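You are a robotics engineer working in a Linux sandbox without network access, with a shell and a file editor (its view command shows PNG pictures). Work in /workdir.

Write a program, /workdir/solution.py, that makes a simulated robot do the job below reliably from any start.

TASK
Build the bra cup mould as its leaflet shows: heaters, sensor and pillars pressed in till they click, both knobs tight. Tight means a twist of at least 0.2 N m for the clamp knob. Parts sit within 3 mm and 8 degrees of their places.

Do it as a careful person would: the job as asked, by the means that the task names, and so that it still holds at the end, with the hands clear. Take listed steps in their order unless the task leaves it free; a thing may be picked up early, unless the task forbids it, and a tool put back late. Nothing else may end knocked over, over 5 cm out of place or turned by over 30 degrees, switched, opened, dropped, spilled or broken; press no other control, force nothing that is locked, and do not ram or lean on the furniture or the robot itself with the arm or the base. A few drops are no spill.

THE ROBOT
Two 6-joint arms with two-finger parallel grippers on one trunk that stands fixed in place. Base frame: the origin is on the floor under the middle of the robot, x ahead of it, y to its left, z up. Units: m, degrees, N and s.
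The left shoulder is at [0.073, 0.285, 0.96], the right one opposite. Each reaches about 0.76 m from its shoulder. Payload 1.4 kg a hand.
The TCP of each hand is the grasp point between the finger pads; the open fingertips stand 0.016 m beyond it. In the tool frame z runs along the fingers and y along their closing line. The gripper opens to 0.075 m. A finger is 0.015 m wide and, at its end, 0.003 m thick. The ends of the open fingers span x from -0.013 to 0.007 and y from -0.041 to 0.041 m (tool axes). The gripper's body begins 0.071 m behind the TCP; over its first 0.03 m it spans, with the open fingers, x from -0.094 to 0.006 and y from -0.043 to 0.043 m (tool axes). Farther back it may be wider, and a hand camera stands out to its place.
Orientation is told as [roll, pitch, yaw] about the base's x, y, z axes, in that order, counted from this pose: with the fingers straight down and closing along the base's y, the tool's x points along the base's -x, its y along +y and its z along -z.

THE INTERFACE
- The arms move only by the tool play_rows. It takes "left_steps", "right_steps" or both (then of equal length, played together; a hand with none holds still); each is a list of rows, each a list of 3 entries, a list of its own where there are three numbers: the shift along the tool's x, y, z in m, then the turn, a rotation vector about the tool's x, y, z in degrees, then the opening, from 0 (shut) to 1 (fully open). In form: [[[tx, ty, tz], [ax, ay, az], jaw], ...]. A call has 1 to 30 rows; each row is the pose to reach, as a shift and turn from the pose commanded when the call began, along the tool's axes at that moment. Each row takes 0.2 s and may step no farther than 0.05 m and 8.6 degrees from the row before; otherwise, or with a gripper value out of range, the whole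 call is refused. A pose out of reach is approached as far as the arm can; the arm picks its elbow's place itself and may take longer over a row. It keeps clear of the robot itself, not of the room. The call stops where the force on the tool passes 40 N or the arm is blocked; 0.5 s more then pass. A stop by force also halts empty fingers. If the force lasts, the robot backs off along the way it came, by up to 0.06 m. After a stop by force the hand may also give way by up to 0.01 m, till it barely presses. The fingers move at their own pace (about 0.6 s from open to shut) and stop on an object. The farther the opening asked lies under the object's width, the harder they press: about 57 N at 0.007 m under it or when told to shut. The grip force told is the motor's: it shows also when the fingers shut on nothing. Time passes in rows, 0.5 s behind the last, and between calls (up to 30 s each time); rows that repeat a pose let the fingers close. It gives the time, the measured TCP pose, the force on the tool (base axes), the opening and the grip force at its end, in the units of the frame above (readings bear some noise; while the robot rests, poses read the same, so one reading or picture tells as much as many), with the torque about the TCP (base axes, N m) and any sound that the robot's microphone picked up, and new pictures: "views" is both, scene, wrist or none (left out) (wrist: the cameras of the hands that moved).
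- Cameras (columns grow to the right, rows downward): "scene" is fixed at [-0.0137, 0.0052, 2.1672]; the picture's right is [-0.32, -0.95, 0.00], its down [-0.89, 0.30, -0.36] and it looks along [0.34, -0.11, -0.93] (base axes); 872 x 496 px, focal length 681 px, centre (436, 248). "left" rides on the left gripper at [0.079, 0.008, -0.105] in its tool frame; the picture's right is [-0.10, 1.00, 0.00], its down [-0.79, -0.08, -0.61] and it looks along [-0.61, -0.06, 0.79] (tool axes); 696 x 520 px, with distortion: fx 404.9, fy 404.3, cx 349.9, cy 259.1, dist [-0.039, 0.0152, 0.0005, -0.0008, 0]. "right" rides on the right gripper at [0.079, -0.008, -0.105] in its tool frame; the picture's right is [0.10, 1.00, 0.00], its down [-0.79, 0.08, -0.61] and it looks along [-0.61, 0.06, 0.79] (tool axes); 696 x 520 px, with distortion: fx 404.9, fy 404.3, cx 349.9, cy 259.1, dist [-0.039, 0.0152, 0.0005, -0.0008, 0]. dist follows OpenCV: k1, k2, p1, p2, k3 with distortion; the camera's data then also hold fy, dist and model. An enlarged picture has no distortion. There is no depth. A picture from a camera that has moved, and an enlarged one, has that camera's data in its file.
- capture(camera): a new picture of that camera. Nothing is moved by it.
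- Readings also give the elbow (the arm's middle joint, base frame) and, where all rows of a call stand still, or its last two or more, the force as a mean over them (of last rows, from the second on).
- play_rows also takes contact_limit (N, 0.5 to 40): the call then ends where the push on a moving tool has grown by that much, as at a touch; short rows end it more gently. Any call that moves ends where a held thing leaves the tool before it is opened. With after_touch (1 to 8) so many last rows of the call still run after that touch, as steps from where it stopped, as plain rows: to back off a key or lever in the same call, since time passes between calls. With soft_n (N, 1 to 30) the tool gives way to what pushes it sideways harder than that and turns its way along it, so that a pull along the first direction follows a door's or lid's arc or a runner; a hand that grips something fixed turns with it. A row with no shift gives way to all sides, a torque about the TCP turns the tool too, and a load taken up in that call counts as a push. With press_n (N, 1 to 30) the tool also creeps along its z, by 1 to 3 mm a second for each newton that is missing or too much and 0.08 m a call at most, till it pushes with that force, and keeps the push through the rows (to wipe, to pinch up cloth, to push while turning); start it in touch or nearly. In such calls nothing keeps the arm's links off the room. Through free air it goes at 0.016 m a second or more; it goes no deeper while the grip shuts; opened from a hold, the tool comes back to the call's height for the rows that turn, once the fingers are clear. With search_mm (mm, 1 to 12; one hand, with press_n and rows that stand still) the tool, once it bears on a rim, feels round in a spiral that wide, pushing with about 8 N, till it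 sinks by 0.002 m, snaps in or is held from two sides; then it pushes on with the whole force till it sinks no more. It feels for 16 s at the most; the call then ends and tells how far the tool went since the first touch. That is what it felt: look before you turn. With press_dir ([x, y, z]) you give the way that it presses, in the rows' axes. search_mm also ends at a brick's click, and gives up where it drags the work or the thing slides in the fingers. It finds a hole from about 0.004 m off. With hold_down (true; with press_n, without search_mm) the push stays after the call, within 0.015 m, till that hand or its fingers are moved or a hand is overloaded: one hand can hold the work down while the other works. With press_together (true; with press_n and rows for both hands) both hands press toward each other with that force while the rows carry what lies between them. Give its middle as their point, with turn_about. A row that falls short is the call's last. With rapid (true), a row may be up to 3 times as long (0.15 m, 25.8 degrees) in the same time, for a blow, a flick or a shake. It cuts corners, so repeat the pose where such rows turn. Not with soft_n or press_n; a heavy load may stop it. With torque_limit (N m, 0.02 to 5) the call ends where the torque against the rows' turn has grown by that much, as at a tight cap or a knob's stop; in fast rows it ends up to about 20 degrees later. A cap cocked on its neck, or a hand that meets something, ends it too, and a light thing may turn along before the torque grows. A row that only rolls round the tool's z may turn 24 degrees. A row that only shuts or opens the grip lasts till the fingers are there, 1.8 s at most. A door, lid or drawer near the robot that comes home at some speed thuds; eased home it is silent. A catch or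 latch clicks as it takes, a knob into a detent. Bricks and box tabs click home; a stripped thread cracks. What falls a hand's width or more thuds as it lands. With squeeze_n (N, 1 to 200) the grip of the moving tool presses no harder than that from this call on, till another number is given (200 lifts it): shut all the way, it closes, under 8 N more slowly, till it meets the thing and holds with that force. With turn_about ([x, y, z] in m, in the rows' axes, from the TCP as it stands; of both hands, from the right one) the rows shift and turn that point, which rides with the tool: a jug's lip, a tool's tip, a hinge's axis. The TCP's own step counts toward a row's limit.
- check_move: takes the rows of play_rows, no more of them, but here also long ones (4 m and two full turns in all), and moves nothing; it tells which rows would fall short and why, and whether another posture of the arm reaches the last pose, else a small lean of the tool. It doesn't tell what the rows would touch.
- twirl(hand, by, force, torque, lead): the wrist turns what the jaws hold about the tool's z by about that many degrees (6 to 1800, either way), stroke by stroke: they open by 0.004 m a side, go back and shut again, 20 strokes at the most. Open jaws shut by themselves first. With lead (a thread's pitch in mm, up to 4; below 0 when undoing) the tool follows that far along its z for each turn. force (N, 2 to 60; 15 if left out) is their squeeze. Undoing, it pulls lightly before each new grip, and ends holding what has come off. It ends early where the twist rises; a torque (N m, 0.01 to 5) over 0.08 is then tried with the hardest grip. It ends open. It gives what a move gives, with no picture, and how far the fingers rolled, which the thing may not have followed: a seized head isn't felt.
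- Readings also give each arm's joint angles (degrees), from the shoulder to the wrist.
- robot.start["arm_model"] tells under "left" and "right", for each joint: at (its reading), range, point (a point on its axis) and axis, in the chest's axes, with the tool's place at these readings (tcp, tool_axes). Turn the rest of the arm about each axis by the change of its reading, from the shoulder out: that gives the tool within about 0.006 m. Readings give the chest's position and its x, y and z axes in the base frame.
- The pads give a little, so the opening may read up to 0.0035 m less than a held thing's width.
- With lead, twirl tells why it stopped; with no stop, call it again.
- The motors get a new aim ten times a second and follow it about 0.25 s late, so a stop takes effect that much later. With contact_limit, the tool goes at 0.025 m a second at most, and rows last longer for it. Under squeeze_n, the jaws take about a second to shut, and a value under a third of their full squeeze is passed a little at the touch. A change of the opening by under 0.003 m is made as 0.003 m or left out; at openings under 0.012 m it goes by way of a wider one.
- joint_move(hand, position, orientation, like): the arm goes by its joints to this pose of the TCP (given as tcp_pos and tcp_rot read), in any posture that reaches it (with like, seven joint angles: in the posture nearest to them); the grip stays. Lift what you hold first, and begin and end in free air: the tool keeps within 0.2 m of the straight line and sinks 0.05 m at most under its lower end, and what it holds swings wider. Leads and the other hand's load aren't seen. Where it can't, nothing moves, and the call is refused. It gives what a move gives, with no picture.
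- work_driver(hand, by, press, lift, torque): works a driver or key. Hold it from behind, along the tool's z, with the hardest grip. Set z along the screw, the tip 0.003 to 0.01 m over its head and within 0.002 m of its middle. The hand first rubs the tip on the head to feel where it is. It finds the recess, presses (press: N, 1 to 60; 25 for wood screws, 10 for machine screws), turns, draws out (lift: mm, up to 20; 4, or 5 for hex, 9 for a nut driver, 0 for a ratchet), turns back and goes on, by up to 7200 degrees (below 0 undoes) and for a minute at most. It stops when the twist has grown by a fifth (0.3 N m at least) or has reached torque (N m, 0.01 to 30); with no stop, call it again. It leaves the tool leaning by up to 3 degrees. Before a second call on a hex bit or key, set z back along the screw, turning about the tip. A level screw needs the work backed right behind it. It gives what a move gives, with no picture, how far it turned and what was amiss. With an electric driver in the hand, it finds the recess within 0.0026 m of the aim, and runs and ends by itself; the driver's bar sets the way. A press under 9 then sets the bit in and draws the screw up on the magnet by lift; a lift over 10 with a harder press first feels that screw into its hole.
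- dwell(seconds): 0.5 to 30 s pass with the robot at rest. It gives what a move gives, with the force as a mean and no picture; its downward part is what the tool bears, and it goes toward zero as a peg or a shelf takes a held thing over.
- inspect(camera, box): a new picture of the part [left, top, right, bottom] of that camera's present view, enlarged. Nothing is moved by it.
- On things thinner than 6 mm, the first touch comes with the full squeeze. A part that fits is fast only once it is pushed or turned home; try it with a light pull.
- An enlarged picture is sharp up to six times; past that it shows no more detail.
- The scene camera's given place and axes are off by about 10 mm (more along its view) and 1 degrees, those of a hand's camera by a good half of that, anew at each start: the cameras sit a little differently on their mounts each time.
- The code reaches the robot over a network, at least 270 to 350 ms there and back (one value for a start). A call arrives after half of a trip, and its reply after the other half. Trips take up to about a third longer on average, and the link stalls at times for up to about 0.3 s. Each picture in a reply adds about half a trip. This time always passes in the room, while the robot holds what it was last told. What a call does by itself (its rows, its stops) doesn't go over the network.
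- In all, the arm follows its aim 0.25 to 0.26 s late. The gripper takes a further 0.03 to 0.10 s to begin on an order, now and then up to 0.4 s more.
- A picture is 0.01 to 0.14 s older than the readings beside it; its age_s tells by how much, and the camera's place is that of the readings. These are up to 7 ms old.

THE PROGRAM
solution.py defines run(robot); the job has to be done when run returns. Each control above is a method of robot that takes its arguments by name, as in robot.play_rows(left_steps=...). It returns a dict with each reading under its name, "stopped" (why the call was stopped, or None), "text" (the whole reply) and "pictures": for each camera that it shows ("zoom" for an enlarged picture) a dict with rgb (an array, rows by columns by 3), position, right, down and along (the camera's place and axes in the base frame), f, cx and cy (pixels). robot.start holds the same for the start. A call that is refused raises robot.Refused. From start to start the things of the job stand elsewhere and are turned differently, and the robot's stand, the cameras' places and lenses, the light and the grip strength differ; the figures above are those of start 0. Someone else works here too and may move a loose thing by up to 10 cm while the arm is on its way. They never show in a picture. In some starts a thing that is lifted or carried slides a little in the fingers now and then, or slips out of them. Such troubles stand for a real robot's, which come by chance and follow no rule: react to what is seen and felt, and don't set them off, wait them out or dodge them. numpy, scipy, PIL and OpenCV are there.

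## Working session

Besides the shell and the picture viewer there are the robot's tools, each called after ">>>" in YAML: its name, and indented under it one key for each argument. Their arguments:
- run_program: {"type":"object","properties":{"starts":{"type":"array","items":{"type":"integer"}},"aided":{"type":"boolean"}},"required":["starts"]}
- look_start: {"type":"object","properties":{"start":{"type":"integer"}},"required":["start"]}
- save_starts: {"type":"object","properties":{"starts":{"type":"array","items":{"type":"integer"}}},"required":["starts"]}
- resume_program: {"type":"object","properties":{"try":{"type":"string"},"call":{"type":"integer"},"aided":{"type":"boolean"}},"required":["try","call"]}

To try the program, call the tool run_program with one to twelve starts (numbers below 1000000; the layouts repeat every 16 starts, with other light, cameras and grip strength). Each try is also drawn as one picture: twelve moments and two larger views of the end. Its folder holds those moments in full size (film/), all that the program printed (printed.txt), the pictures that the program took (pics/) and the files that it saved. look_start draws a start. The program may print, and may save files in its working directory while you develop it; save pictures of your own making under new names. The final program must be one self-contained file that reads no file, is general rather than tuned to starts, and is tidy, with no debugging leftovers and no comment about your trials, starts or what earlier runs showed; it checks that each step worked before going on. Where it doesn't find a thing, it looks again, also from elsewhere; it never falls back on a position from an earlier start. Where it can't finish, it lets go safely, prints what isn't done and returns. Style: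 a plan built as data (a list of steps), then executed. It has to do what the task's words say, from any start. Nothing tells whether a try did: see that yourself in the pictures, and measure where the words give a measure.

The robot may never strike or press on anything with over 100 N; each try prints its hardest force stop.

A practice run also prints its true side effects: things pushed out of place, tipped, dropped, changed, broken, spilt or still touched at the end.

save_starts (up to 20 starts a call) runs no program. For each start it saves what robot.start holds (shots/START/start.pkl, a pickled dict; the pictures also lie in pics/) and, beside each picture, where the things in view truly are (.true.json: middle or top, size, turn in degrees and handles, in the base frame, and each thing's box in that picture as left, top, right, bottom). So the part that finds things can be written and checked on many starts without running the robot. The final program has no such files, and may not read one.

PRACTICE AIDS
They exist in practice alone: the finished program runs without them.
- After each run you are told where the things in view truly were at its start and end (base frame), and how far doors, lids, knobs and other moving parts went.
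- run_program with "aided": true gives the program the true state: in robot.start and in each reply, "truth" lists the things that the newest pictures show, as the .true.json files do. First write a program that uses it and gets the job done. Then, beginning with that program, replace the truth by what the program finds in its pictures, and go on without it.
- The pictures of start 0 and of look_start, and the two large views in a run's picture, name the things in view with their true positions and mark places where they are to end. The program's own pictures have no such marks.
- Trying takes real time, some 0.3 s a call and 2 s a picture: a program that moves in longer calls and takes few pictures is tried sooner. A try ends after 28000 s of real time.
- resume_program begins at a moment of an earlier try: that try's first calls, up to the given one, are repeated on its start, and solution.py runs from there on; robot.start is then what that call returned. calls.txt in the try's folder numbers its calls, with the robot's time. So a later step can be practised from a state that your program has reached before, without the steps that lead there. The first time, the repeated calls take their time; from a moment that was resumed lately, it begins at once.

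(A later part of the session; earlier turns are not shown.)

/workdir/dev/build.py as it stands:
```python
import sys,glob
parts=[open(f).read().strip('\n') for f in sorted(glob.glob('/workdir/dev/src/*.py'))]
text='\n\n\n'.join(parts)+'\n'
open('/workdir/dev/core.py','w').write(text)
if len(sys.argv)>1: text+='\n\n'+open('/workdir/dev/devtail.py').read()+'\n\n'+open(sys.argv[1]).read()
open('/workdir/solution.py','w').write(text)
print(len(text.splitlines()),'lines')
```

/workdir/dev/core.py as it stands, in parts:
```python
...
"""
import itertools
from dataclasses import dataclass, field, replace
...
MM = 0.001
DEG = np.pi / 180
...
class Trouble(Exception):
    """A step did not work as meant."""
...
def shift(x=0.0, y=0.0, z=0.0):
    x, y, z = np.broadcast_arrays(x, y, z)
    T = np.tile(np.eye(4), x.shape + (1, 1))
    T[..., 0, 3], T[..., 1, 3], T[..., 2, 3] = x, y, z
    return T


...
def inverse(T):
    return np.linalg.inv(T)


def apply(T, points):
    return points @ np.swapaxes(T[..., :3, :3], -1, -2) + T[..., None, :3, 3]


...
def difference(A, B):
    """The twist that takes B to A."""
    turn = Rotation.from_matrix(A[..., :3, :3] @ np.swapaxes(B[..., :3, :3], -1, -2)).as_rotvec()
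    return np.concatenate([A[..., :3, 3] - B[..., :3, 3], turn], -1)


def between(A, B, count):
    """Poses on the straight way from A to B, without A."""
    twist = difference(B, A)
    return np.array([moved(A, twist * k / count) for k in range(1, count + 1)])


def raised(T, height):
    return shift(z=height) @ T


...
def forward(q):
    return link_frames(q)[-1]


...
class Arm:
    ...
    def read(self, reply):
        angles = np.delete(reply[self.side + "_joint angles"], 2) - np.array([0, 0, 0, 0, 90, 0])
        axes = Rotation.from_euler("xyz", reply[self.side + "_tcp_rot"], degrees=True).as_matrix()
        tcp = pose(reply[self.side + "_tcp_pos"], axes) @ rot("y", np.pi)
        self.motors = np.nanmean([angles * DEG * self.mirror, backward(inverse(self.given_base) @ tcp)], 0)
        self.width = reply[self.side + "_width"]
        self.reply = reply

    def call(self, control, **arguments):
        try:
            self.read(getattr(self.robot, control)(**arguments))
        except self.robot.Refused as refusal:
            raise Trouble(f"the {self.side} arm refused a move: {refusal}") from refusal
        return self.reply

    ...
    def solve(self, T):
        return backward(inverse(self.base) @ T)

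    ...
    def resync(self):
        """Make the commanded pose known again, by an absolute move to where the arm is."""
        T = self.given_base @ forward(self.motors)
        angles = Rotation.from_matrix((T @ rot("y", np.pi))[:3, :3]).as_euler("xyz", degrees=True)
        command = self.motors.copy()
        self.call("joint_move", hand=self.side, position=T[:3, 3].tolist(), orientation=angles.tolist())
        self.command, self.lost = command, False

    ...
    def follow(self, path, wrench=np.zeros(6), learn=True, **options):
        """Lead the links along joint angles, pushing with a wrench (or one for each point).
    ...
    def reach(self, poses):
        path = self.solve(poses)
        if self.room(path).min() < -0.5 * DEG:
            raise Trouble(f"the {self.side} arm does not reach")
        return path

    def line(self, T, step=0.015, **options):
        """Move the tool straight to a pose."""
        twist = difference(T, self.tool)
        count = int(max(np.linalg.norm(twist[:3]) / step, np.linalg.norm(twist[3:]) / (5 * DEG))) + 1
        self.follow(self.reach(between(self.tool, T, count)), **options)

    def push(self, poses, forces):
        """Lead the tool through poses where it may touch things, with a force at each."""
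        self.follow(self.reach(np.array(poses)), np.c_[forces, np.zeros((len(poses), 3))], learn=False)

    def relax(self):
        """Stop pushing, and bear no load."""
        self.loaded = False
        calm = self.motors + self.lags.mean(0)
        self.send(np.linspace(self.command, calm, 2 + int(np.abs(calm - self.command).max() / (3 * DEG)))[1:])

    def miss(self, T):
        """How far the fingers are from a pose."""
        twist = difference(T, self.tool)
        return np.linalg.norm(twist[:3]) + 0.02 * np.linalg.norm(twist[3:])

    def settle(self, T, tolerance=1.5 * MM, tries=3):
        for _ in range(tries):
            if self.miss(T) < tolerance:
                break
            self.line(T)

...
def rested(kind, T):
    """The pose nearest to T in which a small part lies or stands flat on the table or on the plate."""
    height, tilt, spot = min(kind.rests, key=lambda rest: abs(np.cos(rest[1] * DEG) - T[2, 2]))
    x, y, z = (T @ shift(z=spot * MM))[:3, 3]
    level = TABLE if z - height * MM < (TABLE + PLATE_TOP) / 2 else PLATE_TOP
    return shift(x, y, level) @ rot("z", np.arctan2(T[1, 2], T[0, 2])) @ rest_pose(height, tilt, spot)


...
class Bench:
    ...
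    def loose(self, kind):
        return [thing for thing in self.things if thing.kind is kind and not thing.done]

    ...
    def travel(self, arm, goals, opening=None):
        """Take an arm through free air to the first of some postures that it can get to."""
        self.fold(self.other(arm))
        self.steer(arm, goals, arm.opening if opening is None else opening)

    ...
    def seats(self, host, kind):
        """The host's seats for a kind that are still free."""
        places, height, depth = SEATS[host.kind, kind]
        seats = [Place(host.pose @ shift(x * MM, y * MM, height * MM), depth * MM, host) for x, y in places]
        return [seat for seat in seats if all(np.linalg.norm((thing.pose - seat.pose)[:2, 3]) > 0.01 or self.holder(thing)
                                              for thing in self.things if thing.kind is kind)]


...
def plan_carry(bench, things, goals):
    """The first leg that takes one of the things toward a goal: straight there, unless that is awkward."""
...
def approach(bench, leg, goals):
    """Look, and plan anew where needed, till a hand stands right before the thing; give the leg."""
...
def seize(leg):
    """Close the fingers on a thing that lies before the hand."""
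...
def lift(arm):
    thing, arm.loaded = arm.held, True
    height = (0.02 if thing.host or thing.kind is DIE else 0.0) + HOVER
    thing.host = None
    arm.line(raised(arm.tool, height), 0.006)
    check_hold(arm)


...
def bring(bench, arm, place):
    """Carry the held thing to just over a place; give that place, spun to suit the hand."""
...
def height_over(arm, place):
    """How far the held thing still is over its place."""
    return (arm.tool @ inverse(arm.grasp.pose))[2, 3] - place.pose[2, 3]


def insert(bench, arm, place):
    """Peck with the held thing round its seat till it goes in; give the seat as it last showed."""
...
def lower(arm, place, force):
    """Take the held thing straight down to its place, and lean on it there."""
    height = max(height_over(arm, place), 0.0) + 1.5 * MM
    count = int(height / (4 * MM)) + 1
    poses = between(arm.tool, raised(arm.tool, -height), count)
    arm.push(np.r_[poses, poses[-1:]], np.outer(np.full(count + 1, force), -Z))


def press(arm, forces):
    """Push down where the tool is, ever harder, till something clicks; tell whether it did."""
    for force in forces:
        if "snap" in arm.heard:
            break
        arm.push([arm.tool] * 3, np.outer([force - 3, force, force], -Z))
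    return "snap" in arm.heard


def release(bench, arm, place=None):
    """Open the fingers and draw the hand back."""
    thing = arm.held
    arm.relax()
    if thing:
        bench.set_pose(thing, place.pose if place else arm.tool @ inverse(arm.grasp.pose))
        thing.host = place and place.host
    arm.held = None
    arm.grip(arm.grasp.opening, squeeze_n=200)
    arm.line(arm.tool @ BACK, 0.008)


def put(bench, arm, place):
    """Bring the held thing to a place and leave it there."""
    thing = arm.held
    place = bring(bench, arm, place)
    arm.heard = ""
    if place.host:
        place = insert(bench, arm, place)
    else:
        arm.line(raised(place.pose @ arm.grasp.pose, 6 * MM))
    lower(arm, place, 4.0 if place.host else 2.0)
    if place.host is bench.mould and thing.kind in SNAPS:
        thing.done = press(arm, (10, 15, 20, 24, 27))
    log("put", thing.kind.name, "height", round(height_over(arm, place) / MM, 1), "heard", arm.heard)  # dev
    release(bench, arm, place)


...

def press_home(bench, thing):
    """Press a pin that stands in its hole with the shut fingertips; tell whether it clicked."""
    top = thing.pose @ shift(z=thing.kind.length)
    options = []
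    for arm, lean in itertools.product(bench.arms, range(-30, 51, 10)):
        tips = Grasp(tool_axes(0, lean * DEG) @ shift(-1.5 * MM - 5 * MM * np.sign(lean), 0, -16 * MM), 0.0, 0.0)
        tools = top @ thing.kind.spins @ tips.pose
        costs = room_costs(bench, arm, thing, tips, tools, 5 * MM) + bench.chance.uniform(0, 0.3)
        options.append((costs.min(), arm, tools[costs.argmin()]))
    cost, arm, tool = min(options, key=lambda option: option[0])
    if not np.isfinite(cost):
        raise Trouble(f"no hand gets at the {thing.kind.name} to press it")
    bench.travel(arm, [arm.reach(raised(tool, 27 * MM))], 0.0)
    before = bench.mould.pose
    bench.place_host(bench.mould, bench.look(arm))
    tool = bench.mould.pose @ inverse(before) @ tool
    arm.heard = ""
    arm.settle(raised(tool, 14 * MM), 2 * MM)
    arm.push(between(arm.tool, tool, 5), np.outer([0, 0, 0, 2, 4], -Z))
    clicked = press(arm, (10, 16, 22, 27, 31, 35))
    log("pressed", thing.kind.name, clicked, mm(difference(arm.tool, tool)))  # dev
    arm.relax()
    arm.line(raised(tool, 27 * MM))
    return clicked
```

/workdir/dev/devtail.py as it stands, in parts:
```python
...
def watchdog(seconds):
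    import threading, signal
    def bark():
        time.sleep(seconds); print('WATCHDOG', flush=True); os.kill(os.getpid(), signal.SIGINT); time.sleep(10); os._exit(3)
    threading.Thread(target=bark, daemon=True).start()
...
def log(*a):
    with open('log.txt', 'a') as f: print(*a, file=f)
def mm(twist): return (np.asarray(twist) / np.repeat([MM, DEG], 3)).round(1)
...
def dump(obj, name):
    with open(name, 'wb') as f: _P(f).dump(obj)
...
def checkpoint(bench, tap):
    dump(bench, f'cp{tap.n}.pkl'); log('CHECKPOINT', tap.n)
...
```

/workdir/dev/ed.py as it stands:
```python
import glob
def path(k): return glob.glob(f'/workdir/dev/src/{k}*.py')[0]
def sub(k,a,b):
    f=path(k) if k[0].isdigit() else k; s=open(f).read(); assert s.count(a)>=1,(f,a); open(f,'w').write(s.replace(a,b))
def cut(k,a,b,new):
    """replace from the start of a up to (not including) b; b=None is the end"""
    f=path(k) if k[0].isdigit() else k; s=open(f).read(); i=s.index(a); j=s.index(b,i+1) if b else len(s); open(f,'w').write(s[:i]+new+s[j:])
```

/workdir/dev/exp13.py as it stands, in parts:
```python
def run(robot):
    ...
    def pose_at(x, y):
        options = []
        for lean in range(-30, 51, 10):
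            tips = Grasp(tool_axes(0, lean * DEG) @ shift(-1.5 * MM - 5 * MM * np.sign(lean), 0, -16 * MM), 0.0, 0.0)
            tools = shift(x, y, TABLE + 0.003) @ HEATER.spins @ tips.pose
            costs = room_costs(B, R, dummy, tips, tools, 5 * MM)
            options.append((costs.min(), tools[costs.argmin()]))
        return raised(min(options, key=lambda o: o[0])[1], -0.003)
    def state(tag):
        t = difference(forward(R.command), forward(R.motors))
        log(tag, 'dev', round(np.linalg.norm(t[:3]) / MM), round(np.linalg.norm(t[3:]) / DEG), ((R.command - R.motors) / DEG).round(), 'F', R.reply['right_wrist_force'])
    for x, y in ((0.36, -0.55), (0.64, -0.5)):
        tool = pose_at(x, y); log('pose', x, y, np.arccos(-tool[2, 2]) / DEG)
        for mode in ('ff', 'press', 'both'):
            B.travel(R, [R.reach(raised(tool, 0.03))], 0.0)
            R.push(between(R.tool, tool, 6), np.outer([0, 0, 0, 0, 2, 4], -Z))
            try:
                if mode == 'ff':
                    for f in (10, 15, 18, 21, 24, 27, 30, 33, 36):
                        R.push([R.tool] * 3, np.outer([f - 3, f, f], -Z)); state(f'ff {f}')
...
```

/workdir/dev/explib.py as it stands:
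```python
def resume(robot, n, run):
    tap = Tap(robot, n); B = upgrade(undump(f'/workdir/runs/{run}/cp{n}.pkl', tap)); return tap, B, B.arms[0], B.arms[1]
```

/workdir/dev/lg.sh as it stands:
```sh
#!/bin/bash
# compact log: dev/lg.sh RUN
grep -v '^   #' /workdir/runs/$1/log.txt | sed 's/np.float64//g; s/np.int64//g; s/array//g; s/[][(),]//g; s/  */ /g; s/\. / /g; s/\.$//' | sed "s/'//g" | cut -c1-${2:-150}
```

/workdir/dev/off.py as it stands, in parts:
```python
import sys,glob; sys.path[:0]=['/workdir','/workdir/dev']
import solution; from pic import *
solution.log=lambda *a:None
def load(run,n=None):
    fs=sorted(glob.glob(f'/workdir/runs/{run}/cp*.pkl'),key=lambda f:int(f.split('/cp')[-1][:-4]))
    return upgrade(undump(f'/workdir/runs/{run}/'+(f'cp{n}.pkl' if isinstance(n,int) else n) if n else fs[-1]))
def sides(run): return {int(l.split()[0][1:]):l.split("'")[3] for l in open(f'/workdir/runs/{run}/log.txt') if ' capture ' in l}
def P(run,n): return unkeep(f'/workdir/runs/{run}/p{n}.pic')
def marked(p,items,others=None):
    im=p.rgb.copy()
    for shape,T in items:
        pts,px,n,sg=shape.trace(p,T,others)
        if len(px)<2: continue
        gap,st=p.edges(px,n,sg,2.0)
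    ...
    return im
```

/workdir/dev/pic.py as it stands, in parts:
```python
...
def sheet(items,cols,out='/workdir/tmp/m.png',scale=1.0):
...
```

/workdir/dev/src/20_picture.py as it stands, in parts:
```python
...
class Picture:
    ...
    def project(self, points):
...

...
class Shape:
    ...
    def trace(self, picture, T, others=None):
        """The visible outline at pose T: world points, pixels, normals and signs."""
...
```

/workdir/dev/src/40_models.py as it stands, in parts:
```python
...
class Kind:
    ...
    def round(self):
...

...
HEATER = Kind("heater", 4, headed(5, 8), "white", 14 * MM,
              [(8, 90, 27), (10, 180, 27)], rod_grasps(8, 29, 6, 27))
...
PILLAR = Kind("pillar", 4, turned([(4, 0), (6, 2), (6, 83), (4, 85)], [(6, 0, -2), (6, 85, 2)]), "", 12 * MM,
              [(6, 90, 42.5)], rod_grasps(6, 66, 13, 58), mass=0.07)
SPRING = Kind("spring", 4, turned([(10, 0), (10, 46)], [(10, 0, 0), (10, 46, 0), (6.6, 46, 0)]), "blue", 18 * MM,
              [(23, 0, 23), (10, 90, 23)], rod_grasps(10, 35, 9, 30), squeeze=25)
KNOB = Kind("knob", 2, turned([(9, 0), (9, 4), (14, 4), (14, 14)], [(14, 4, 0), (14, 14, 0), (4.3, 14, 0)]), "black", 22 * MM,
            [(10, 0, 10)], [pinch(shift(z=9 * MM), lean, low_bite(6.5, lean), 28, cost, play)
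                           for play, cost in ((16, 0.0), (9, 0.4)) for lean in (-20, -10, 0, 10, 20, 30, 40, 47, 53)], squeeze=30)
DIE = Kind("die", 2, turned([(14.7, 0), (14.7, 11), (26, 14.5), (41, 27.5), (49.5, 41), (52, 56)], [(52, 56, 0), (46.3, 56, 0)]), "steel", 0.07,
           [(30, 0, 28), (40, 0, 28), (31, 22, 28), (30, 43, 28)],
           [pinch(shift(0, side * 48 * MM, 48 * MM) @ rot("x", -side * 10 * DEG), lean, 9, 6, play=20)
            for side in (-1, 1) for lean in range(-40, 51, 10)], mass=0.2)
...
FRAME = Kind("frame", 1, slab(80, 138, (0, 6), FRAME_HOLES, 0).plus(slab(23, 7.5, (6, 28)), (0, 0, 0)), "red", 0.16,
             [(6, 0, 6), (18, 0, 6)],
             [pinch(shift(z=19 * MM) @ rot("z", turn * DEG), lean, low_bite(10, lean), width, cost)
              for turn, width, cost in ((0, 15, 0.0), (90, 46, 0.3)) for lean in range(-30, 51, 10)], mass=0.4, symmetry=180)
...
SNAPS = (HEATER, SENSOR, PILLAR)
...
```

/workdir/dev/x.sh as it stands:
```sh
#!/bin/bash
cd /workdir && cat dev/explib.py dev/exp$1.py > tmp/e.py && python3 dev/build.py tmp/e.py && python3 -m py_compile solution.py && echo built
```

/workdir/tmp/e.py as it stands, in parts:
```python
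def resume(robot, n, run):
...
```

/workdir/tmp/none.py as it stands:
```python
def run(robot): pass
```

>>> resume_program:
  try: "021_start6"
  call: 117
  aided: true

```text
start 6: the program ran to its end; ended at 450 s after 55 calls; force stops 0; side effects: none; picture: runs/031_start6/film.png
truly, at the start (base frame, m): die spring middle [0.336, -0.289, 0.763], turned 168.0 degrees; die spring middle [0.269, -0.31, 0.763], turned -16.0 degrees; die spring middle [0.282, 0.018, 0.763], turned 12.0 degrees; die spring middle [0.483, -0.552, 0.763], turned 78.0 degrees; cup die middle [0.324, 0.423, 0.77], turned 8.0 degrees; cup die middle [0.324, 0.188, 0.78], turned -83.0 degrees; clamp frame middle [0.566, 0.376, 0.766], turned -17.0 degrees; guide pillar middle [0.495, -0.238, 0.787], turned -97.0 degrees; guide pillar middle [0.489, -0.288, 0.787], turned -97.0 degrees; guide pillar middle [0.482, -0.337, 0.787], turned -97.0 degrees; guide pillar middle [0.476, -0.387, 0.787], turned -97.0 degrees; heater cartridge middle [0.241, -0.254, 0.748], turned 41.0 degrees; heater cartridge middle [0.648, -0.284, 0.748], turned 3.0 degrees; heater cartridge middle [0.283, -0.047, 0.748], turned -167.0 degrees; heater cartridge middle [0.315, -0.108, 0.748], turned 149.0 degrees; heat sensor middle [0.588, -0.283, 0.746], turned -47.0 degrees
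truly, at the end (base frame, m): die spring middle [0.336, -0.289, 0.763], turned 168.0 degrees; die spring middle [0.269, -0.31, 0.763], turned -16.0 degrees; die spring middle [0.282, 0.018, 0.763], turned 12.0 degrees; die spring middle [0.483, -0.552, 0.763], turned 78.0 degrees; cup die middle [0.324, 0.423, 0.77], turned 8.0 degrees; cup die middle [0.324, 0.188, 0.78], turned -83.0 degrees; clamp frame middle [0.566, 0.376, 0.766], turned -17.0 degrees; guide pillar middle [0.482, -0.337, 0.787], turned -97.0 degrees; guide pillar middle [0.476, -0.387, 0.787], turned -97.0 degrees; heater cartridge middle [0.241, -0.254, 0.748], turned 41.0 degrees; heater cartridge middle [0.283, -0.047, 0.748], turned -167.0 degrees; heater cartridge middle [0.315, -0.108, 0.748], turned 149.0 degrees; clamp knob middle [0.27, 0.066, 0.747], turned 177.0 degrees; clamp knob middle [0.261, -0.119, 0.747], turned -101.0 degrees; parts block middle [0.448, -0.333, 0.751], turned -97.0 degrees; overlock cone middle [0.52, -0.755, 0.795], turned -90.0 degrees
```

```bash
cd /workdir; dev/lg.sh 031_start6 140; grep -i "press" runs/031_start6/log.txt | grep '#' | cut -c1-330 | head -8
```

```text
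pose 0.36 -0.55 0.0
ff 10 dev 27 4 0 3 1 -1 -2 -0 F 0.2 -0.2 8.3
ff 15 dev 41 6 0 4 2 -1 -4 -0 F -1.0 -0.6 13.4
ff 18 dev 48 7 0 5 2 -1 -4 -0 F 0.6 0.2 17.1
ff 21 dev 57 8 -0 5 3 -2 -5 -0 F -0.2 1.0 21.2
ff 24 dev 65 9 0 6 3 -2 -6 -0 F -0.3 -0.5 23.7
ff 27 dev 72 10 -0 7 3 -2 -6 -0 F -0.9 -0.3 25.6
ff 30 dev 79 11 0 8 4 -3 -7 -0 F -0.3 -0.1 29.0
ff 33 dev 85 12 -0 8 4 -3 -8 -0 F -1.7 -1.1 31.0
ff 36 dev 95 13 0 9 4 -4 -9 -0 F -0.9 -0.1 35.6
press 0 0.3585 -0.5452 0.7528 -2.6 5.1 29.6 None
press 1 0.3585 -0.5451 0.7528 -3.2 5.5 30.6 None
press 2 0.3585 -0.5451 0.7528 -3.8 6.1 30.1 None
after 0.3527 -0.5423 0.7663 1.7 -1.1 -0.1
pre dev 42 6 0 4 2 -1 -4 -0 F -0.9 1.2 13.9
both 0 0.3577 -0.5447 0.7518 -2.9 3.0 29.9 None
both 1 0.3574 -0.5445 0.7508 -1.2 2.0 31.0 None
both 2 0.3574 -0.5446 0.7508 -2.6 3.5 30.0 None
after 0.3409 -0.5303 0.7595 0.2 -0.5 -1.3
pose 0.64 -0.5 40.000000000000014
ff 10 dev 86 13 0 4 2 7 1 -0 F 2.2 -1.2 11.1
T the right arm was stopped: stopped in row 3 right hand: the arm was blocked hand on something outside; the commanded pose is now the measu
after 0.5808 -0.4971 0.8152 4.2 -0.7 -0.9
press 0 0.6324 -0.4967 0.7542 -20.1 5.3 29.8 None
press 1 0.6324 -0.4968 0.7541 -19.4 4.4 30.2 None
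press 2 0.6325 -0.4968 0.7541 -20.8 4.9 30.4 None
after 0.6105 -0.4972 0.7585 5.6 -0.8 2.8
T the right arm was stopped: stopped in row 4 right hand: the arm was blocked hand on something outside; the commanded pose is now the measu
after 0.5825 -0.4992 0.8138 3.3 0.4 -0.7
```

```bash
cd /workdir; python3 - <<'E'
s=open('dev/exp13.py').read()
i=s.index('    for x, y in ((0.36')
s=s[:i]+'''    for x, y, modes in ((0.64, -0.5, ('ff', 'press', 'soft')), (0.54, -0.48, ('ff',))):
        tool = pose_at(x, y); log('pose', x, y, np.arccos(-tool[2, 2]) / DEG, R.solve(tool) / DEG)
        for mode in modes:
            B.travel(R, [R.reach(raised(tool, 0.03))], 0.0)
            R.push(between(R.tool, tool, 6), np.outer([0, 0, 0, 0, 2, 4], -Z))
            try:
                if mode == 'ff':
                    for f in range(8, 37, 2):
                        R.push([R.tool] * 3, np.outer([f - 1, f, f], -Z)); state(f'ff {f}')
                else:
                    for f in (8, 12, 16, 20, 24, 28, 30):
                        d = forward(R.command)[:3, :3].T @ -Z
                        options = dict(press_n=f, press_dir=d.tolist()) if mode == 'press' else dict(soft_n=30)
                        R.follow(R.reach(np.array([R.tool] * 4)), np.c_[np.outer([f - 2, f, f, f], -Z), np.zeros((4, 3))], learn=False, **options)
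                        state(f'{mode} {f}')
                    R.relax(); state('relaxed')
            except Trouble as e:
                log('T', e)
            if R.lost:
                R.call('play_rows', right_steps=[[[0, 0, -0.04 * k], [0, 0, 0], 0] for k in range(1, 3)]); log('after', R.reply['right_tcp_pos'], R.reply['right_wrist_force'])
                R.resync()
            else: R.relax()
            R.line(raised(tool, 0.06)); log('up', mm(difference(R.tool, raised(tool, 0.06)))); R.resync()
'''
open('dev/exp13.py','w').write(s)
E
dev/x.sh 13
```

```text
1968 lines
built
```

>>> resume_program:
  try: "021_start6"
  call: 117
  aided: true

```text
start 6: the program ran to its end; ended at 400 s after 48 calls; force stops 0; side effects: none; picture: runs/032_start6/film.png
truly, at the start (base frame, m): die spring middle [0.336, -0.289, 0.763], turned 168.0 degrees; die spring middle [0.269, -0.31, 0.763], turned -16.0 degrees; die spring middle [0.282, 0.018, 0.763], turned 12.0 degrees; die spring middle [0.483, -0.552, 0.763], turned 78.0 degrees; cup die middle [0.324, 0.423, 0.77], turned 8.0 degrees; cup die middle [0.324, 0.188, 0.78], turned -83.0 degrees; clamp frame middle [0.566, 0.376, 0.766], turned -17.0 degrees; guide pillar middle [0.495, -0.238, 0.787], turned -97.0 degrees; guide pillar middle [0.489, -0.288, 0.787], turned -97.0 degrees; guide pillar middle [0.482, -0.337, 0.787], turned -97.0 degrees; guide pillar middle [0.476, -0.387, 0.787], turned -97.0 degrees; heater cartridge middle [0.241, -0.254, 0.748], turned 41.0 degrees; heater cartridge middle [0.648, -0.284, 0.748], turned 3.0 degrees; heater cartridge middle [0.283, -0.047, 0.748], turned -167.0 degrees; heater cartridge middle [0.315, -0.108, 0.748],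 turned 149.0 degrees; heat sensor middle [0.588, -0.283, 0.746], turned -47.0 degrees
truly, at the end (base frame, m): die spring middle [0.336, -0.289, 0.763], turned 168.0 degrees; die spring middle [0.269, -0.31, 0.763], turned -16.0 degrees; die spring middle [0.282, 0.018, 0.763], turned 12.0 degrees; die spring middle [0.483, -0.552, 0.763], turned 78.0 degrees; cup die middle [0.324, 0.423, 0.77], turned 8.0 degrees; cup die middle [0.324, 0.188, 0.78], turned -83.0 degrees; clamp frame middle [0.566, 0.376, 0.766], turned -17.0 degrees; guide pillar middle [0.476, -0.387, 0.787], turned -97.0 degrees; heater cartridge middle [0.283, -0.047, 0.748], turned -167.0 degrees; heater cartridge middle [0.315, -0.108, 0.748], turned 149.0 degrees; clamp knob middle [0.27, 0.066, 0.747], turned 177.0 degrees; clamp knob middle [0.261, -0.119, 0.747], turned -101.0 degrees; parts block middle [0.448, -0.333, 0.751], turned -97.0 degrees; overlock cone middle [0.52, -0.755, 0.795], turned -90.0 degrees; overlock cone middle [0.41, -0.755, 0.795], turned -90.0 degrees; die block middle [0.316, 0.257, 0.752], turned -83.0 degrees
```

```bash
cd /workdir; dev/lg.sh 032_start6 140
```

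```text
pose 0.64 -0.5 40.000000000000014 -21.75 66.31 60.07 16.29 -13.74 -17.02
ff 8 dev 68 10 0 3 2 5 1 0 F 0.0 0.2 7.0
ff 10 dev 84 13 0 4 2 6 1 0 F 0.4 -1.4 11.0
ff 12 dev 100 15 0 5 3 7 2 0 F 1.0 0.2 13.2
T the right arm was stopped: stopped in row 3 right hand: the arm was blocked hand on something outside; the commanded pose is now the measu
after 0.5801 -0.4991 0.8157 3.9 -1.4 0.3
up 1.5 -1.4 1.4 -0.4 -0.2 -0.2
press 8 dev 69 10 0 3 2 5 1 0 F 0.9 -0.1 7.8
press 12 dev 100 15 0 5 3 7 1 0 F -0.9 0.5 13.2
T the right arm was stopped: stopped in row 4 right hand: the arm was blocked hand on something outside; the commanded pose is now the measu
after 0.5819 -0.4975 0.8177 3.3 -1.7 -0.5
up 0.8 -0 1.3 0 -0.1 -0.1
soft 8 dev 69 10 0 3 2 5 1 0 F 1.0 -0.3 9.1
soft 12 dev 101 15 0 5 3 7 1 -0 F 0.1 -0.7 13.2
T the right arm was stopped: stopped in row 4 right hand: the arm was blocked hand on something outside; the commanded pose is now the measu
after 0.5818 -0.4966 0.8148 3.4 -1.5 0.1
up -0.8 -1.3 0.9 -0.2 0.1 -0.2
pose 0.54 -0.48 0.0 -25.64 67.6 51.28 61.71 0.09 94.36
ff 8 dev 36 4 -0 3 2 -1 2 0 F -3.5 2.2 7.7
ff 10 dev 46 6 0 4 2 -0 2 0 F -1.2 0.6 9.8
ff 12 dev 55 7 -0 5 2 0 3 0 F 1.1 -1.3 12.3
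ff 14 dev 64 8 0 5 2 -0 3 0 F -0.7 0.5 15.0
ff 16 dev 73 9 -0 6 2 0 4 0 F 0.4 -0.7 15.7
ff 18 dev 82 10 0 6 3 -0 4 0 F 1.3 -1.4 18.1
ff 20 dev 91 12 -0 7 4 -0 5 0 F -0.7 0.4 20.8
ff 22 dev 100 13 0 8 4 0 5 0 F -1.5 0.8 22.6
ff 24 dev 108 14 -0 9 4 0 6 0 F -0.8 0.4 23.3
ff 26 dev 117 15 0 9 4 0 6 0 F 0.9 -1.2 26.1
ff 28 dev 123 16 -0 10 4 0 7 0 F -1.7 1.3 27.1
T the right arm was stopped: stopped in row 3 right hand: the arm was blocked hand on something outside; the commanded pose is now the measu
after 0.5334 -0.4773 0.8154 -0.2 -0.2 -1.3
up 1.3 -1.1 -3.1 -0.1 -0.4 -0.2
```

```bash
cd /workdir; python3 - <<'E'
s=open('dev/exp13.py').read()
i=s.index('    for x, y, modes in')
s=s[:i]+'''    for x, y in ((0.64, -0.5), (0.54, -0.48)):
        tool = pose_at(x, y); log('pose', x, y, np.arccos(-tool[2, 2]) / DEG, R.solve(tool) / DEG)
        for f in (18, 24, 30, 35, 39, 44):
            try:
                if R.miss(tool) > 0.015:
                    B.travel(R, [R.reach(raised(tool, 0.03))], 0.0)
                    R.push(between(R.tool, tool, 6), np.outer([0, 0, 0, 0, 2, 4], -Z))
                forces = np.r_[np.linspace(5, f, 6), f, f, np.linspace(f, 5, 5)]
                R.push([R.tool] * len(forces), np.outer(forces, -Z)); state(f'ff {f}'); log(mm(difference(R.tool, tool)))
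            except Trouble as e:
                log('T', f, e, R.reply['right_wrist_force'])
                R.call('play_rows', right_steps=[[[0, 0, -0.04 * k], [0, 0, 0], 0] for k in range(1, 3)]); R.resync()
        R.relax(); R.line(raised(tool, 0.06))
'''
open('dev/exp13.py','w').write(s)
E
dev/x.sh 13
```

```text
1958 lines
built
```

>>> resume_program:
  try: "021_start6"
  call: 117
  aided: true

```text
start 6: the program ran to its end; ended at 415 s after 46 calls; force stops 0; side effects: none; picture: runs/033_start6/film.png
truly, at the start (base frame, m): die spring middle [0.336, -0.289, 0.763], turned 168.0 degrees; die spring middle [0.269, -0.31, 0.763], turned -16.0 degrees; die spring middle [0.282, 0.018, 0.763], turned 12.0 degrees; die spring middle [0.483, -0.552, 0.763], turned 78.0 degrees; cup die middle [0.324, 0.423, 0.77], turned 8.0 degrees; cup die middle [0.324, 0.188, 0.78], turned -83.0 degrees; clamp frame middle [0.566, 0.376, 0.766], turned -17.0 degrees; guide pillar middle [0.495, -0.238, 0.787], turned -97.0 degrees; guide pillar middle [0.489, -0.288, 0.787], turned -97.0 degrees; guide pillar middle [0.482, -0.337, 0.787], turned -97.0 degrees; guide pillar middle [0.476, -0.387, 0.787], turned -97.0 degrees; heater cartridge middle [0.241, -0.254, 0.748], turned 41.0 degrees; heater cartridge middle [0.648, -0.284, 0.748], turned 3.0 degrees; heater cartridge middle [0.283, -0.047, 0.748], turned -167.0 degrees; heater cartridge middle [0.315, -0.108, 0.748], turned 149.0 degrees; heat sensor middle [0.588, -0.283, 0.746], turned -47.0 degrees
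truly, at the end (base frame, m): die spring middle [0.336, -0.289, 0.763], turned 168.0 degrees; die spring middle [0.269, -0.31, 0.763], turned -16.0 degrees; die spring middle [0.282, 0.018, 0.763], turned 12.0 degrees; die spring middle [0.483, -0.552, 0.763], turned 78.0 degrees; cup die middle [0.324, 0.423, 0.77], turned 8.0 degrees; cup die middle [0.324, 0.188, 0.78], turned -83.0 degrees; clamp frame middle [0.566, 0.376, 0.766], turned -17.0 degrees; guide pillar middle [0.476, -0.387, 0.787], turned -97.0 degrees; heater cartridge middle [0.648, -0.284, 0.748], turned 3.0 degrees; heater cartridge middle [0.283, -0.047, 0.748], turned -167.0 degrees; heater cartridge middle [0.315, -0.108, 0.748], turned 149.0 degrees; clamp knob middle [0.27, 0.066, 0.747], turned 177.0 degrees; clamp knob middle [0.261, -0.119, 0.747], turned -101.0 degrees; parts block middle [0.448, -0.333, 0.751], turned -97.0 degrees; overlock cone middle [0.52, -0.755, 0.795], turned -90.0 degrees; overlock cone middle [0.41, -0.755, 0.795], turned -90.0 degrees
```

```bash
cd /workdir; dev/lg.sh 033_start6 200; grep -c . runs/033_start6/log.txt; grep stopped runs/033_start6/log.txt | grep '#' | cut -c1-260
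```

```text
pose 0.64 -0.5 40.000000000000014 -21.75 66.31 60.07 16.29 -13.74 -17.02
ff 18 dev 42 6 0 2 2 2 1 0 F 1.5 0.3 2.2
-6.2 -2.1 0.1 0.4 1.7 -0.5
ff 24 dev 42 6 -0 2 1 3 1 0 F -3.0 1.0 7.2
-5 0.9 -0.2 0.6 1.6 -0.1
T 30 the right arm was stopped: stopped in row 9 right hand: the arm was blocked hand on something outside; the commanded pose is now the measured one -4.6 2.9 1.3
T 35 the right arm was stopped: stopped in row 11 right hand: the arm was blocked hand on something outside; the commanded pose is now the measured one -4.8 2.1 1.3
T 39 the right arm was stopped: stopped in row 10 right hand: the arm was blocked hand on something outside; the commanded pose is now the measured one -5.0 1.4 2.4
T 44 the right arm was stopped: stopped in row 9 right hand: the arm was blocked hand on something outside; the commanded pose is now the measured one -7.5 2.0 5.0
pose 0.54 -0.48 0.0 -25.64 67.6 51.28 61.71 0.09 94.36
ff 18 dev 23 3 0 2 1 -0 1 0 F -3.0 -0.1 5.5
-4.4 1.1 -0.5 0.3 0.7 -0.1
ff 24 dev 24 3 -0 2 1 0 1 0 F -0.9 0.6 6.4
-3.5 1.3 -0.3 0.2 0.4 -0 
ff 30 dev 24 3 0 2 1 -0 1 0 F -0.6 0.5 7.3
-4 1.1 -0.7 0.3 0.6 -0.1
T 35 the right arm was stopped: stopped in row 8 right hand: the arm was blocked hand on something outside; the commanded pose is now the measured one -1.7 0.9 1.8
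T 39 the right arm was stopped: stopped in row 8 right hand: the arm was blocked hand on something outside; the commanded pose is now the measured one -0.8 0.9 1.4
T 44 the right arm was stopped: stopped in row 7 right hand: the arm was blocked hand on something outside; the commanded pose is now the measured one -3.6 2.5 2.4
65
   #123 t340.8 play_rows r n18 p[0.636, -0.4977, 0.7617] F[-4.6, 2.9, 1.3] w0.0 g41.2 stopped in row 9 (right hand): the arm was blocked (hand on something outside); the commanded pose is now the measured one
   #128 t349.9 play_rows r n22 p[0.6352, -0.498, 0.76] F[-4.8, 2.1, 1.3] w0.0 g42.0 stopped in row 11 (right hand): the arm was blocked (hand on something outside); the commanded pose is now the measured one
   #133 t359.0 play_rows r n22 p[0.6339, -0.4976, 0.7594] F[-5.0, 1.4, 2.4] w0.0 g41.3 stopped in row 10 (right hand): the arm was blocked (hand on something outside); the commanded pose is now the measured one
   #138 t368.1 play_rows r n22 p[0.6324, -0.497, 0.7586] F[-7.5, 2.0, 5.0] w0.0 g41.4 stopped in row 9 (right hand): the arm was blocked (hand on something outside); the commanded pose is now the measured one
   #149 t394.5 play_rows r n13 p[0.5364, -0.4774, 0.7572] F[-1.7, 0.9, 1.8] w0.0 g41.0 stopped in row 8 (right hand): the arm was blocked (hand on something outside); the commanded pose is now the measured one
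   #154 t402.3 play_rows r n13 p[0.5362, -0.4799, 0.757] F[-0.8, 0.9, 1.4] w0.0 g41.5 stopped in row 8 (right hand): the arm was blocked (hand on something outside); the commanded pose is now the measured one
   #159 t410.4 play_rows r n16 p[0.534, -0.4774, 0.7571] F[-3.6, 2.5, 2.4] w0.0 g41.7 stopped in row 7 (right hand): the arm was blocked (hand on something outside); the commanded pose is now the measured one
```

```bash
cd /workdir
python3 - <<'E'
import sys; sys.path.insert(0,'dev')
from ed import *
cut('80','def press(arm','def release','''def press(arm, forces):
    """Push down in ever harder pulses till something clicks; tell whether it did.

    A hard push takes the command so far from the tool that the robot may call it a block and end it.
    """
    for force in forces:
        if "snap" not in arm.heard:
            pulse = np.r_[np.linspace(7, force, 4), force, np.linspace(force, 4, 4)]
            with contextlib.suppress(Trouble):
                arm.push([arm.tool] * len(pulse), np.outer(pulse, -Z))
            log("press", force, arm.heard, arm.reply["stopped"], (arm.tool[:3, 3] / MM).round(1))  # dev
    return "snap" in arm.heard


''')
sub('00','import itertools','import contextlib\nimport itertools')
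cut('80','def put(bench','def press_home','''def put(bench, arm, place, for_good=False):
    """Bring the held thing to a place and leave it there; a pin that is to stay is pressed in."""
    thing = arm.held
    place = bring(bench, arm, place)
    arm.heard = ""
    if thing.kind is KNOB and place.host:
        return screw_on(bench, arm, place)
    if place.host:
        place = insert(bench, arm, place)
    else:
        arm.line(raised(place.pose @ arm.grasp.pose, 6 * MM))
    lower(arm, place, 4.0 if place.host else 2.0)
    if place.host is bench.mould and thing.kind in SNAPS:
        thing.done = press(arm, (12, 18, 23, 27) * for_good)
    log("put", thing.kind.name, "height", round(height_over(arm, place) / MM, 1), "heard", arm.heard)  # dev
    release(bench, arm, place)


def carry(bench, things, goals):
    """Take one of the things to one of the goals, putting it down and taking it anew where needed."""
    for _ in range(5):
        leg = plan_carry(bench, things, goals)
        if leg is None:
            raise Trouble(f"no grasp takes a {things[0].kind.name} to its place")
        leg = approach(bench, leg, goals)
        seize(leg)
        lift(leg.arm)
        last = any(leg.place is goal for goal in goals)
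        put(bench, leg.arm, leg.place, last)
        if last or leg.thing.done:
            return leg.thing
        things = [leg.thing]
    raise Trouble(f"the {things[0].kind.name} does not get to its place")


''')
sub('80','''    arm.settle(raised(tool, 14 * MM), 2 * MM)
    arm.push(between(arm.tool, tool, 5), np.outer([0, 0, 0, 2, 4], -Z))
    clicked = press(arm, (10, 16, 22, 27, 31, 35))''','''    arm.line(raised(tool, 12 * MM))
    arm.settle(raised(tool, 5 * MM))
    arm.push([raised(tool, 2 * MM), tool], np.outer([1, 4], -Z))
    clicked = press(arm, (16, 24, 30, 36))''')
E
cat > dev/exp12.py <<'E'
def run(robot):
    watchdog(2000)
    tap, B, R, L = resume(robot, 117, '021_start6')
    for t in B.things:
        if t.kind.small and not t.host: t.pose = rested(t.kind, t.pose)
    for kind in (HEATER, PILLAR, PILLAR, PILLAR, PILLAR, DIE, DIE, SPRING, SPRING, SPRING, SPRING, FRAME):
        try:
            seat = max(B.seats(B.mould, kind), key=lambda p: np.linalg.norm((p.pose - R.base)[:2, 3]))
            t = carry(B, B.loose(kind), [seat]); print(kind.name, t.done, tap.n)
            if kind in SNAPS and not t.done: print('pressed', press_home(B, t))
            t.done = True; checkpoint(B, tap)
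        except Trouble as e:
            print('TROUBLE', e); log('TROUBLE', e, traceback.extract_tb(e.__traceback__)[2].name); dump(B, f'end{tap.n}.pkl'); break
E
dev/x.sh 12
```

```text
1953 lines
built
```

>>> resume_program:
  try: "021_start6"
  call: 117
  aided: true

```text
start 6: the program ran to its end; ended at 567 s after 181 calls; force stops 0; side effects: cm heater2 is still touched; picture: runs/034_start6/film.png
truly, at the start (base frame, m): die spring middle [0.336, -0.289, 0.763], turned 168.0 degrees; die spring middle [0.269, -0.31, 0.763], turned -16.0 degrees; die spring middle [0.282, 0.018, 0.763], turned 12.0 degrees; die spring middle [0.483, -0.552, 0.763], turned 78.0 degrees; cup die middle [0.324, 0.423, 0.77], turned 8.0 degrees; cup die middle [0.324, 0.188, 0.78], turned -83.0 degrees; clamp frame middle [0.566, 0.376, 0.766], turned -17.0 degrees; guide pillar middle [0.495, -0.238, 0.787], turned -97.0 degrees; guide pillar middle [0.489, -0.288, 0.787], turned -97.0 degrees; guide pillar middle [0.482, -0.337, 0.787], turned -97.0 degrees; guide pillar middle [0.476, -0.387, 0.787], turned -97.0 degrees; heater cartridge middle [0.241, -0.254, 0.748], turned 41.0 degrees; heater cartridge middle [0.648, -0.284, 0.748], turned 3.0 degrees; heater cartridge middle [0.283, -0.047, 0.748], turned -167.0 degrees; heater cartridge middle [0.315, -0.108, 0.748], turned 149.0 degrees; heat sensor middle [0.588, -0.283, 0.746], turned -47.0 degrees
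truly, at the end (base frame, m): die spring middle [0.336, -0.289, 0.763], turned 168.0 degrees; die spring middle [0.269, -0.31, 0.763], turned -16.0 degrees; die spring middle [0.483, -0.552, 0.763], turned 78.0 degrees; cup die middle [0.324, 0.423, 0.77], turned 8.0 degrees; cup die middle [0.324, 0.188, 0.78], turned -83.0 degrees; clamp frame middle [0.566, 0.376, 0.766], turned -17.0 degrees; guide pillar middle [0.495, -0.238, 0.787], turned -97.0 degrees; guide pillar middle [0.489, -0.288, 0.787], turned -97.0 degrees; guide pillar middle [0.482, -0.337, 0.787], turned -97.0 degrees; guide pillar middle [0.476, -0.387, 0.787], turned -97.0 degrees; heater cartridge middle [0.241, -0.254, 0.748], turned 41.0 degrees; heater cartridge middle [0.648, -0.284, 0.748], turned 3.0 degrees; heater cartridge middle [0.501, 0.032, 0.782], turned -16.0 degrees; heater cartridge middle [0.315, -0.108, 0.748], turned 149.0 degrees; heat sensor middle [0.588, -0.283, 0.746], turned -47.0 degrees; clamp knob middle [0.261, -0.119, 0.747], turned -101.0 degrees
TROUBLE the heater does not find its seat
```

```bash
cd /workdir; dev/lg.sh 034_start6 100 | grep -v "^host\|^recheck"
```

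```text
plan heater 8.3 158 0l10:0.4 126l10:0.1 126l12:0.6 1l12:1.5
plan heater 8.1 134 0l10:0.2 126l10:0.1 126l12:0.6 1l12:1.5
plan heater 9.3 121 0r15:1.2 114r15:0.0 114l11:0.5 1l11:1.9
seize heater left miss 1.7 -0.5 0.6 -0.2 -0.1 -0 tilt 25
held heater 0.67 52 -0.4 0.4 -0.2 0 0.1 0 
put heater height -0.3 heard 
plan heater 4.9 14 0l12:0.6 1l12:1.5
seize heater left miss 1.1 -1 0.3 0.3 -0.3 -0.1 tilt 53
held heater 0.9 35 1.4 -0 1 0 0 0 
held heater 0.86 34 2.9 0 1.6 0.1 5.6 0 
peck 0 off -0.4 -1.2 3.9 -0 0.2 -0 
 sunk 2.7 1 -0.1 -2.7 -0.1 -0.3 0.1
 sunk 3.1 1.4 0.9 -3.1 -0.3 -0.2 0.2
peck 1 off 0.8 -0.3 2.5 0.1 -0.1 0.1
 sunk 2.3 -0.3 -0.3 -2.2 0.5 -0 -0.2
 sunk 2.8 0.6 1.9 -2.8 -0 0.1 0 
peck 2 off -0 -0.5 3.4 -0.1 -0 -0.1
 sunk 3.2 -1.2 -1.5 -3.2 -0 -0.1 -0.3
 sunk 3.0 0.6 1 -3 -0.3 -0 0.1
held heater 0.84 34 0.1 0 0 0 -0 0 
peck 3 off -0.5 0.2 2 -0.2 -0.2 0 
 sunk 0.8 -0.6 0.6 -0.8 0 -0 -0.1
peck 4 off -0.6 -1.1 5.2 -0 -0.3 -0.1
 sunk 1.2 -0.3 -0.2 -1.2 -0 0.3 0.1
peck 5 off 0.8 0.7 3.9 0 0.3 0.1
 sunk 0.4 -0.9 0.3 -0.3 0.2 -0.1 -0 
peck 6 off 0 0.2 3.9 0.1 -0 0 
 sunk 1.0 1.9 0.6 -1 -0.2 -0.4 0.1
peck 7 off 1.2 -1.8 6.1 -0.1 -0.6 -0.2
 sunk 1.0 -1.4 0.4 -1 -0.1 0.2 -0.1
peck 8 off -0.1 0.4 1.1 -0.1 0.2 -0 
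 sunk 1.5 0.3 1.2 -1.5 0.1 0.3 0 
 sunk 1.3 -0.6 -0.6 -1.4 -0.2 0.3 -0.1
held heater 0.83 36 0.1 -0 0.1 0 -0 0 
peck 9 off -1.4 -0.1 4.4 0.1 0.3 0.1
 sunk 0.8 0.6 -0.8 -0.8 0.1 0 0 
peck 10 off -0 0 4.1 0.1 -0.4 -0.1
 sunk 1.2 -1.6 -0.1 -1.2 0.2 0.3 -0.1
peck 11 off -0.8 -0.1 1.5 0.1 0.3 -0.1
 sunk 1.9 -2.5 -2.8 -1.9 0.1 0.4 -0.4
 sunk 1.9 -1 0.2 -2 -0.4 0.6 0 
peck 12 off 0.9 -0.3 6.3 -0 -0.1 0.1
 sunk 0.5 -0.5 1.3 -0.6 -0.4 0.2 -0.2
peck 13 off 0 1 3.7 -0.1 0.1 -0.2
 sunk 1.0 0.6 -0.2 -1 -0.2 0.2 0.3
peck 14 off 0.6 -0.8 4.9 -0 -0.3 -0.2
 sunk 1.1 -0.4 -1 -1.2 -0.2 0.3 0.3
held heater 0.92 36 0.1 0 0.1 0 -0 0 
peck 15 off -1.2 -0.5 3.3 0 0.4 0 
 sunk 0.9 1.5 1.1 -0.9 -0.2 -0.1 0.2
peck 16 off 0.2 -0.1 4.4 -0.1 -0.1 0.1
 sunk 1.6 -0.2 -1.8 -1.6 -0.1 0 -0.1
 sunk 1.4 1.1 0 -1.6 -1.1 0.2 0.5
peck 17 off 0.7 0 4.3 0.1 -0.1 0 
 sunk 1.0 -1.5 0.8 -1 0.1 0.1 0.1
peck 18 off -0.3 0.3 2.2 0 0.4 -0.1
 sunk 0.9 0 0.5 -1 -0.2 0.1 0.1
peck 19 off -0.3 -0 3.3 -0.1 -0.2 -0 
 sunk 0.7 2 1 -0.7 -0 -0.1 0.2
peck 20 off -0.6 0.5 1.8 0.1 0.3 0 
 sunk 1.0 1 2.4 -1 0.1 0.1 0.2
held heater 0.87 36 0.1 -0.1 0.1 0 0 0 
peck 21 off -0 -0.7 7.6 0 -0.3 -0.2
 sunk 1.3 1.8 2.2 -1.3 -0.1 0.1 0.2
peck 22 off -0.3 0.3 2.6 0.1 -0 0.1
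 sunk 1.5 0.1 1.9 -1.6 -0.5 0.4 0.4
peck 23 off 0.6 0.2 4.5 -0.1 -0.1 -0 
 sunk 1.5 0 2.4 -1.6 -0.7 0.5 0.3
peck 24 off -1.2 0.6 3.2 0.1 -0.2 0 
 sunk 1.0 -1.4 0.8 -1 0.1 0.4 0.1
peck 25 off -0.3 -0.4 3.7 -0.1 -0.1 -0.1
 sunk 2.7 0.4 0.8 -2.7 -0 0.3 0.1
 sunk 2.2 1.1 1.6 -2.2 -0.4 0.2 0.3
peck 26 off -0.6 0.3 3.5 0.1 0 -0.2
 sunk 1.6 -2.7 -1.6 -1.6 -0.1 0.3 -0.2
 sunk 1.7 -2.4 -0.7 -1.7 -0.1 0.6 0 
held heater 0.86 36 0.1 0 0.1 0 0 0 
peck 27 off 0.2 0.4 3.9 0.1 -0.4 -0 
 sunk 1.9 1.3 1.5 -1.9 0.2 -0 0.1
 sunk 1.3 1.5 1.3 -1.4 -0.5 0.1 0.2
peck 28 off -0.7 -0.8 2.4 0 0.1 -0 
 sunk 1.6 -2 0 -1.7 0.1 0.8 0.1
 sunk 2.2 -1.8 0.7 -2.3 -0.3 1 0.1
peck 29 off 0.5 0.3 4.9 0 0.4 0.1
 sunk 1.6 -1.6 0.7 -1.6 -0.1 0.4 0.1
 sunk 1.5 -0.9 1.9 -1.5 0 0.4 0.2
peck 30 off 1 -0.8 5.3 0.2 0 -0.1
 sunk 1.4 -1.2 0.5 -1.3 0.3 0.2 0.1
TROUBLE the heater does not find its seat put
```

```bash
cd /workdir; python3 dev/build.py tmp/none.py >/dev/null; grep -B1 "^held" runs/034_start6/log.txt | grep capture | awk '{print $1}' | tr '\n' ' '; ls runs/034_start6/end*; grep '^recheck\|^host' runs/034_start6/log.txt | head -8; cat > tmp/a.py <<'E'
import sys; sys.path[:0]=['/workdir/dev']
from off import *
import re
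run='034_start6'; B=load(run,glob.glob(f'/workdir/runs/{run}/end*')[0].split('/')[-1]); L=B.arms[1]
ns=sorted(int(f.split('/p')[-1][:-4]) for f in glob.glob(f'/workdir/runs/{run}/p*.pic')); print(ns)
items=[]
for n in ns[5:9]:
    p=P(run,n); tool=p.place@inverse(L.mount)
    for name,T in (('nominal',tool@inverse(HEATER.grasps[12].pose)),('last',tool@inverse(L.grasp.pose))):
        c=p.project((T@shift(z=.03))[:3,3]).astype(int); s=5
        im=cv2.resize(p.rgb[c[1]-45:c[1]+45,c[0]-45:c[0]+45],None,fx=s,fy=s,interpolation=cv2.INTER_CUBIC)
        for u in HEATER.shape.trace(p,T)[1]: cv2.circle(im,tuple(((u-c+45.5)*s).astype(int)),2,(0,255,0),-1)
        for u in p.project(apply(T,np.array([[0,0,0.]]))): cv2.circle(im,tuple(((u-c+45.5)*s).astype(int)),4,(255,0,0),-1)
        items.append((f'{n} {name}',im))
sheet(items[::2]+items[1::2],4,scale=.9)
E
python3 tmp/a.py
```

```text
#129 #150 #152 #171 #199 #225 #255 #281 runs/034_start6/end298.pkl
recheck heater 0.59 0.59 97 [ 1.4 -0.5 -0.8 -0.2 -0.   0.3]
recheck heater 0.47 0.35 84 [-1.1  2.9  2.1  0.3  0.1 -0.3]
recheck heater 0.74 0.74 88 [-1.3  0.2  0.2  0.1  0.1 -0. ]
recheck heater 0.66 0.51 52 [ 0.4 -0.3 -0.3  0.1  0.1  0. ]
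host plate 0.92 256 [-1.6 -1.1 -0.7  0.1  0.  -0. ]
host plate 0.96 222 [ 0.6 -0.9  1.3 -0.  -0.1 -0.1]
host plate 0.97 198 [-0.7  0.6 -1.5 -0.   0.1 -0. ]
host plate 0.98 200 [ 1.9  1.1 -0.1  0.  -0.1  0.1]
[120, 122, 129, 137, 140, 150, 152, 171, 199, 225, 255, 281]
```

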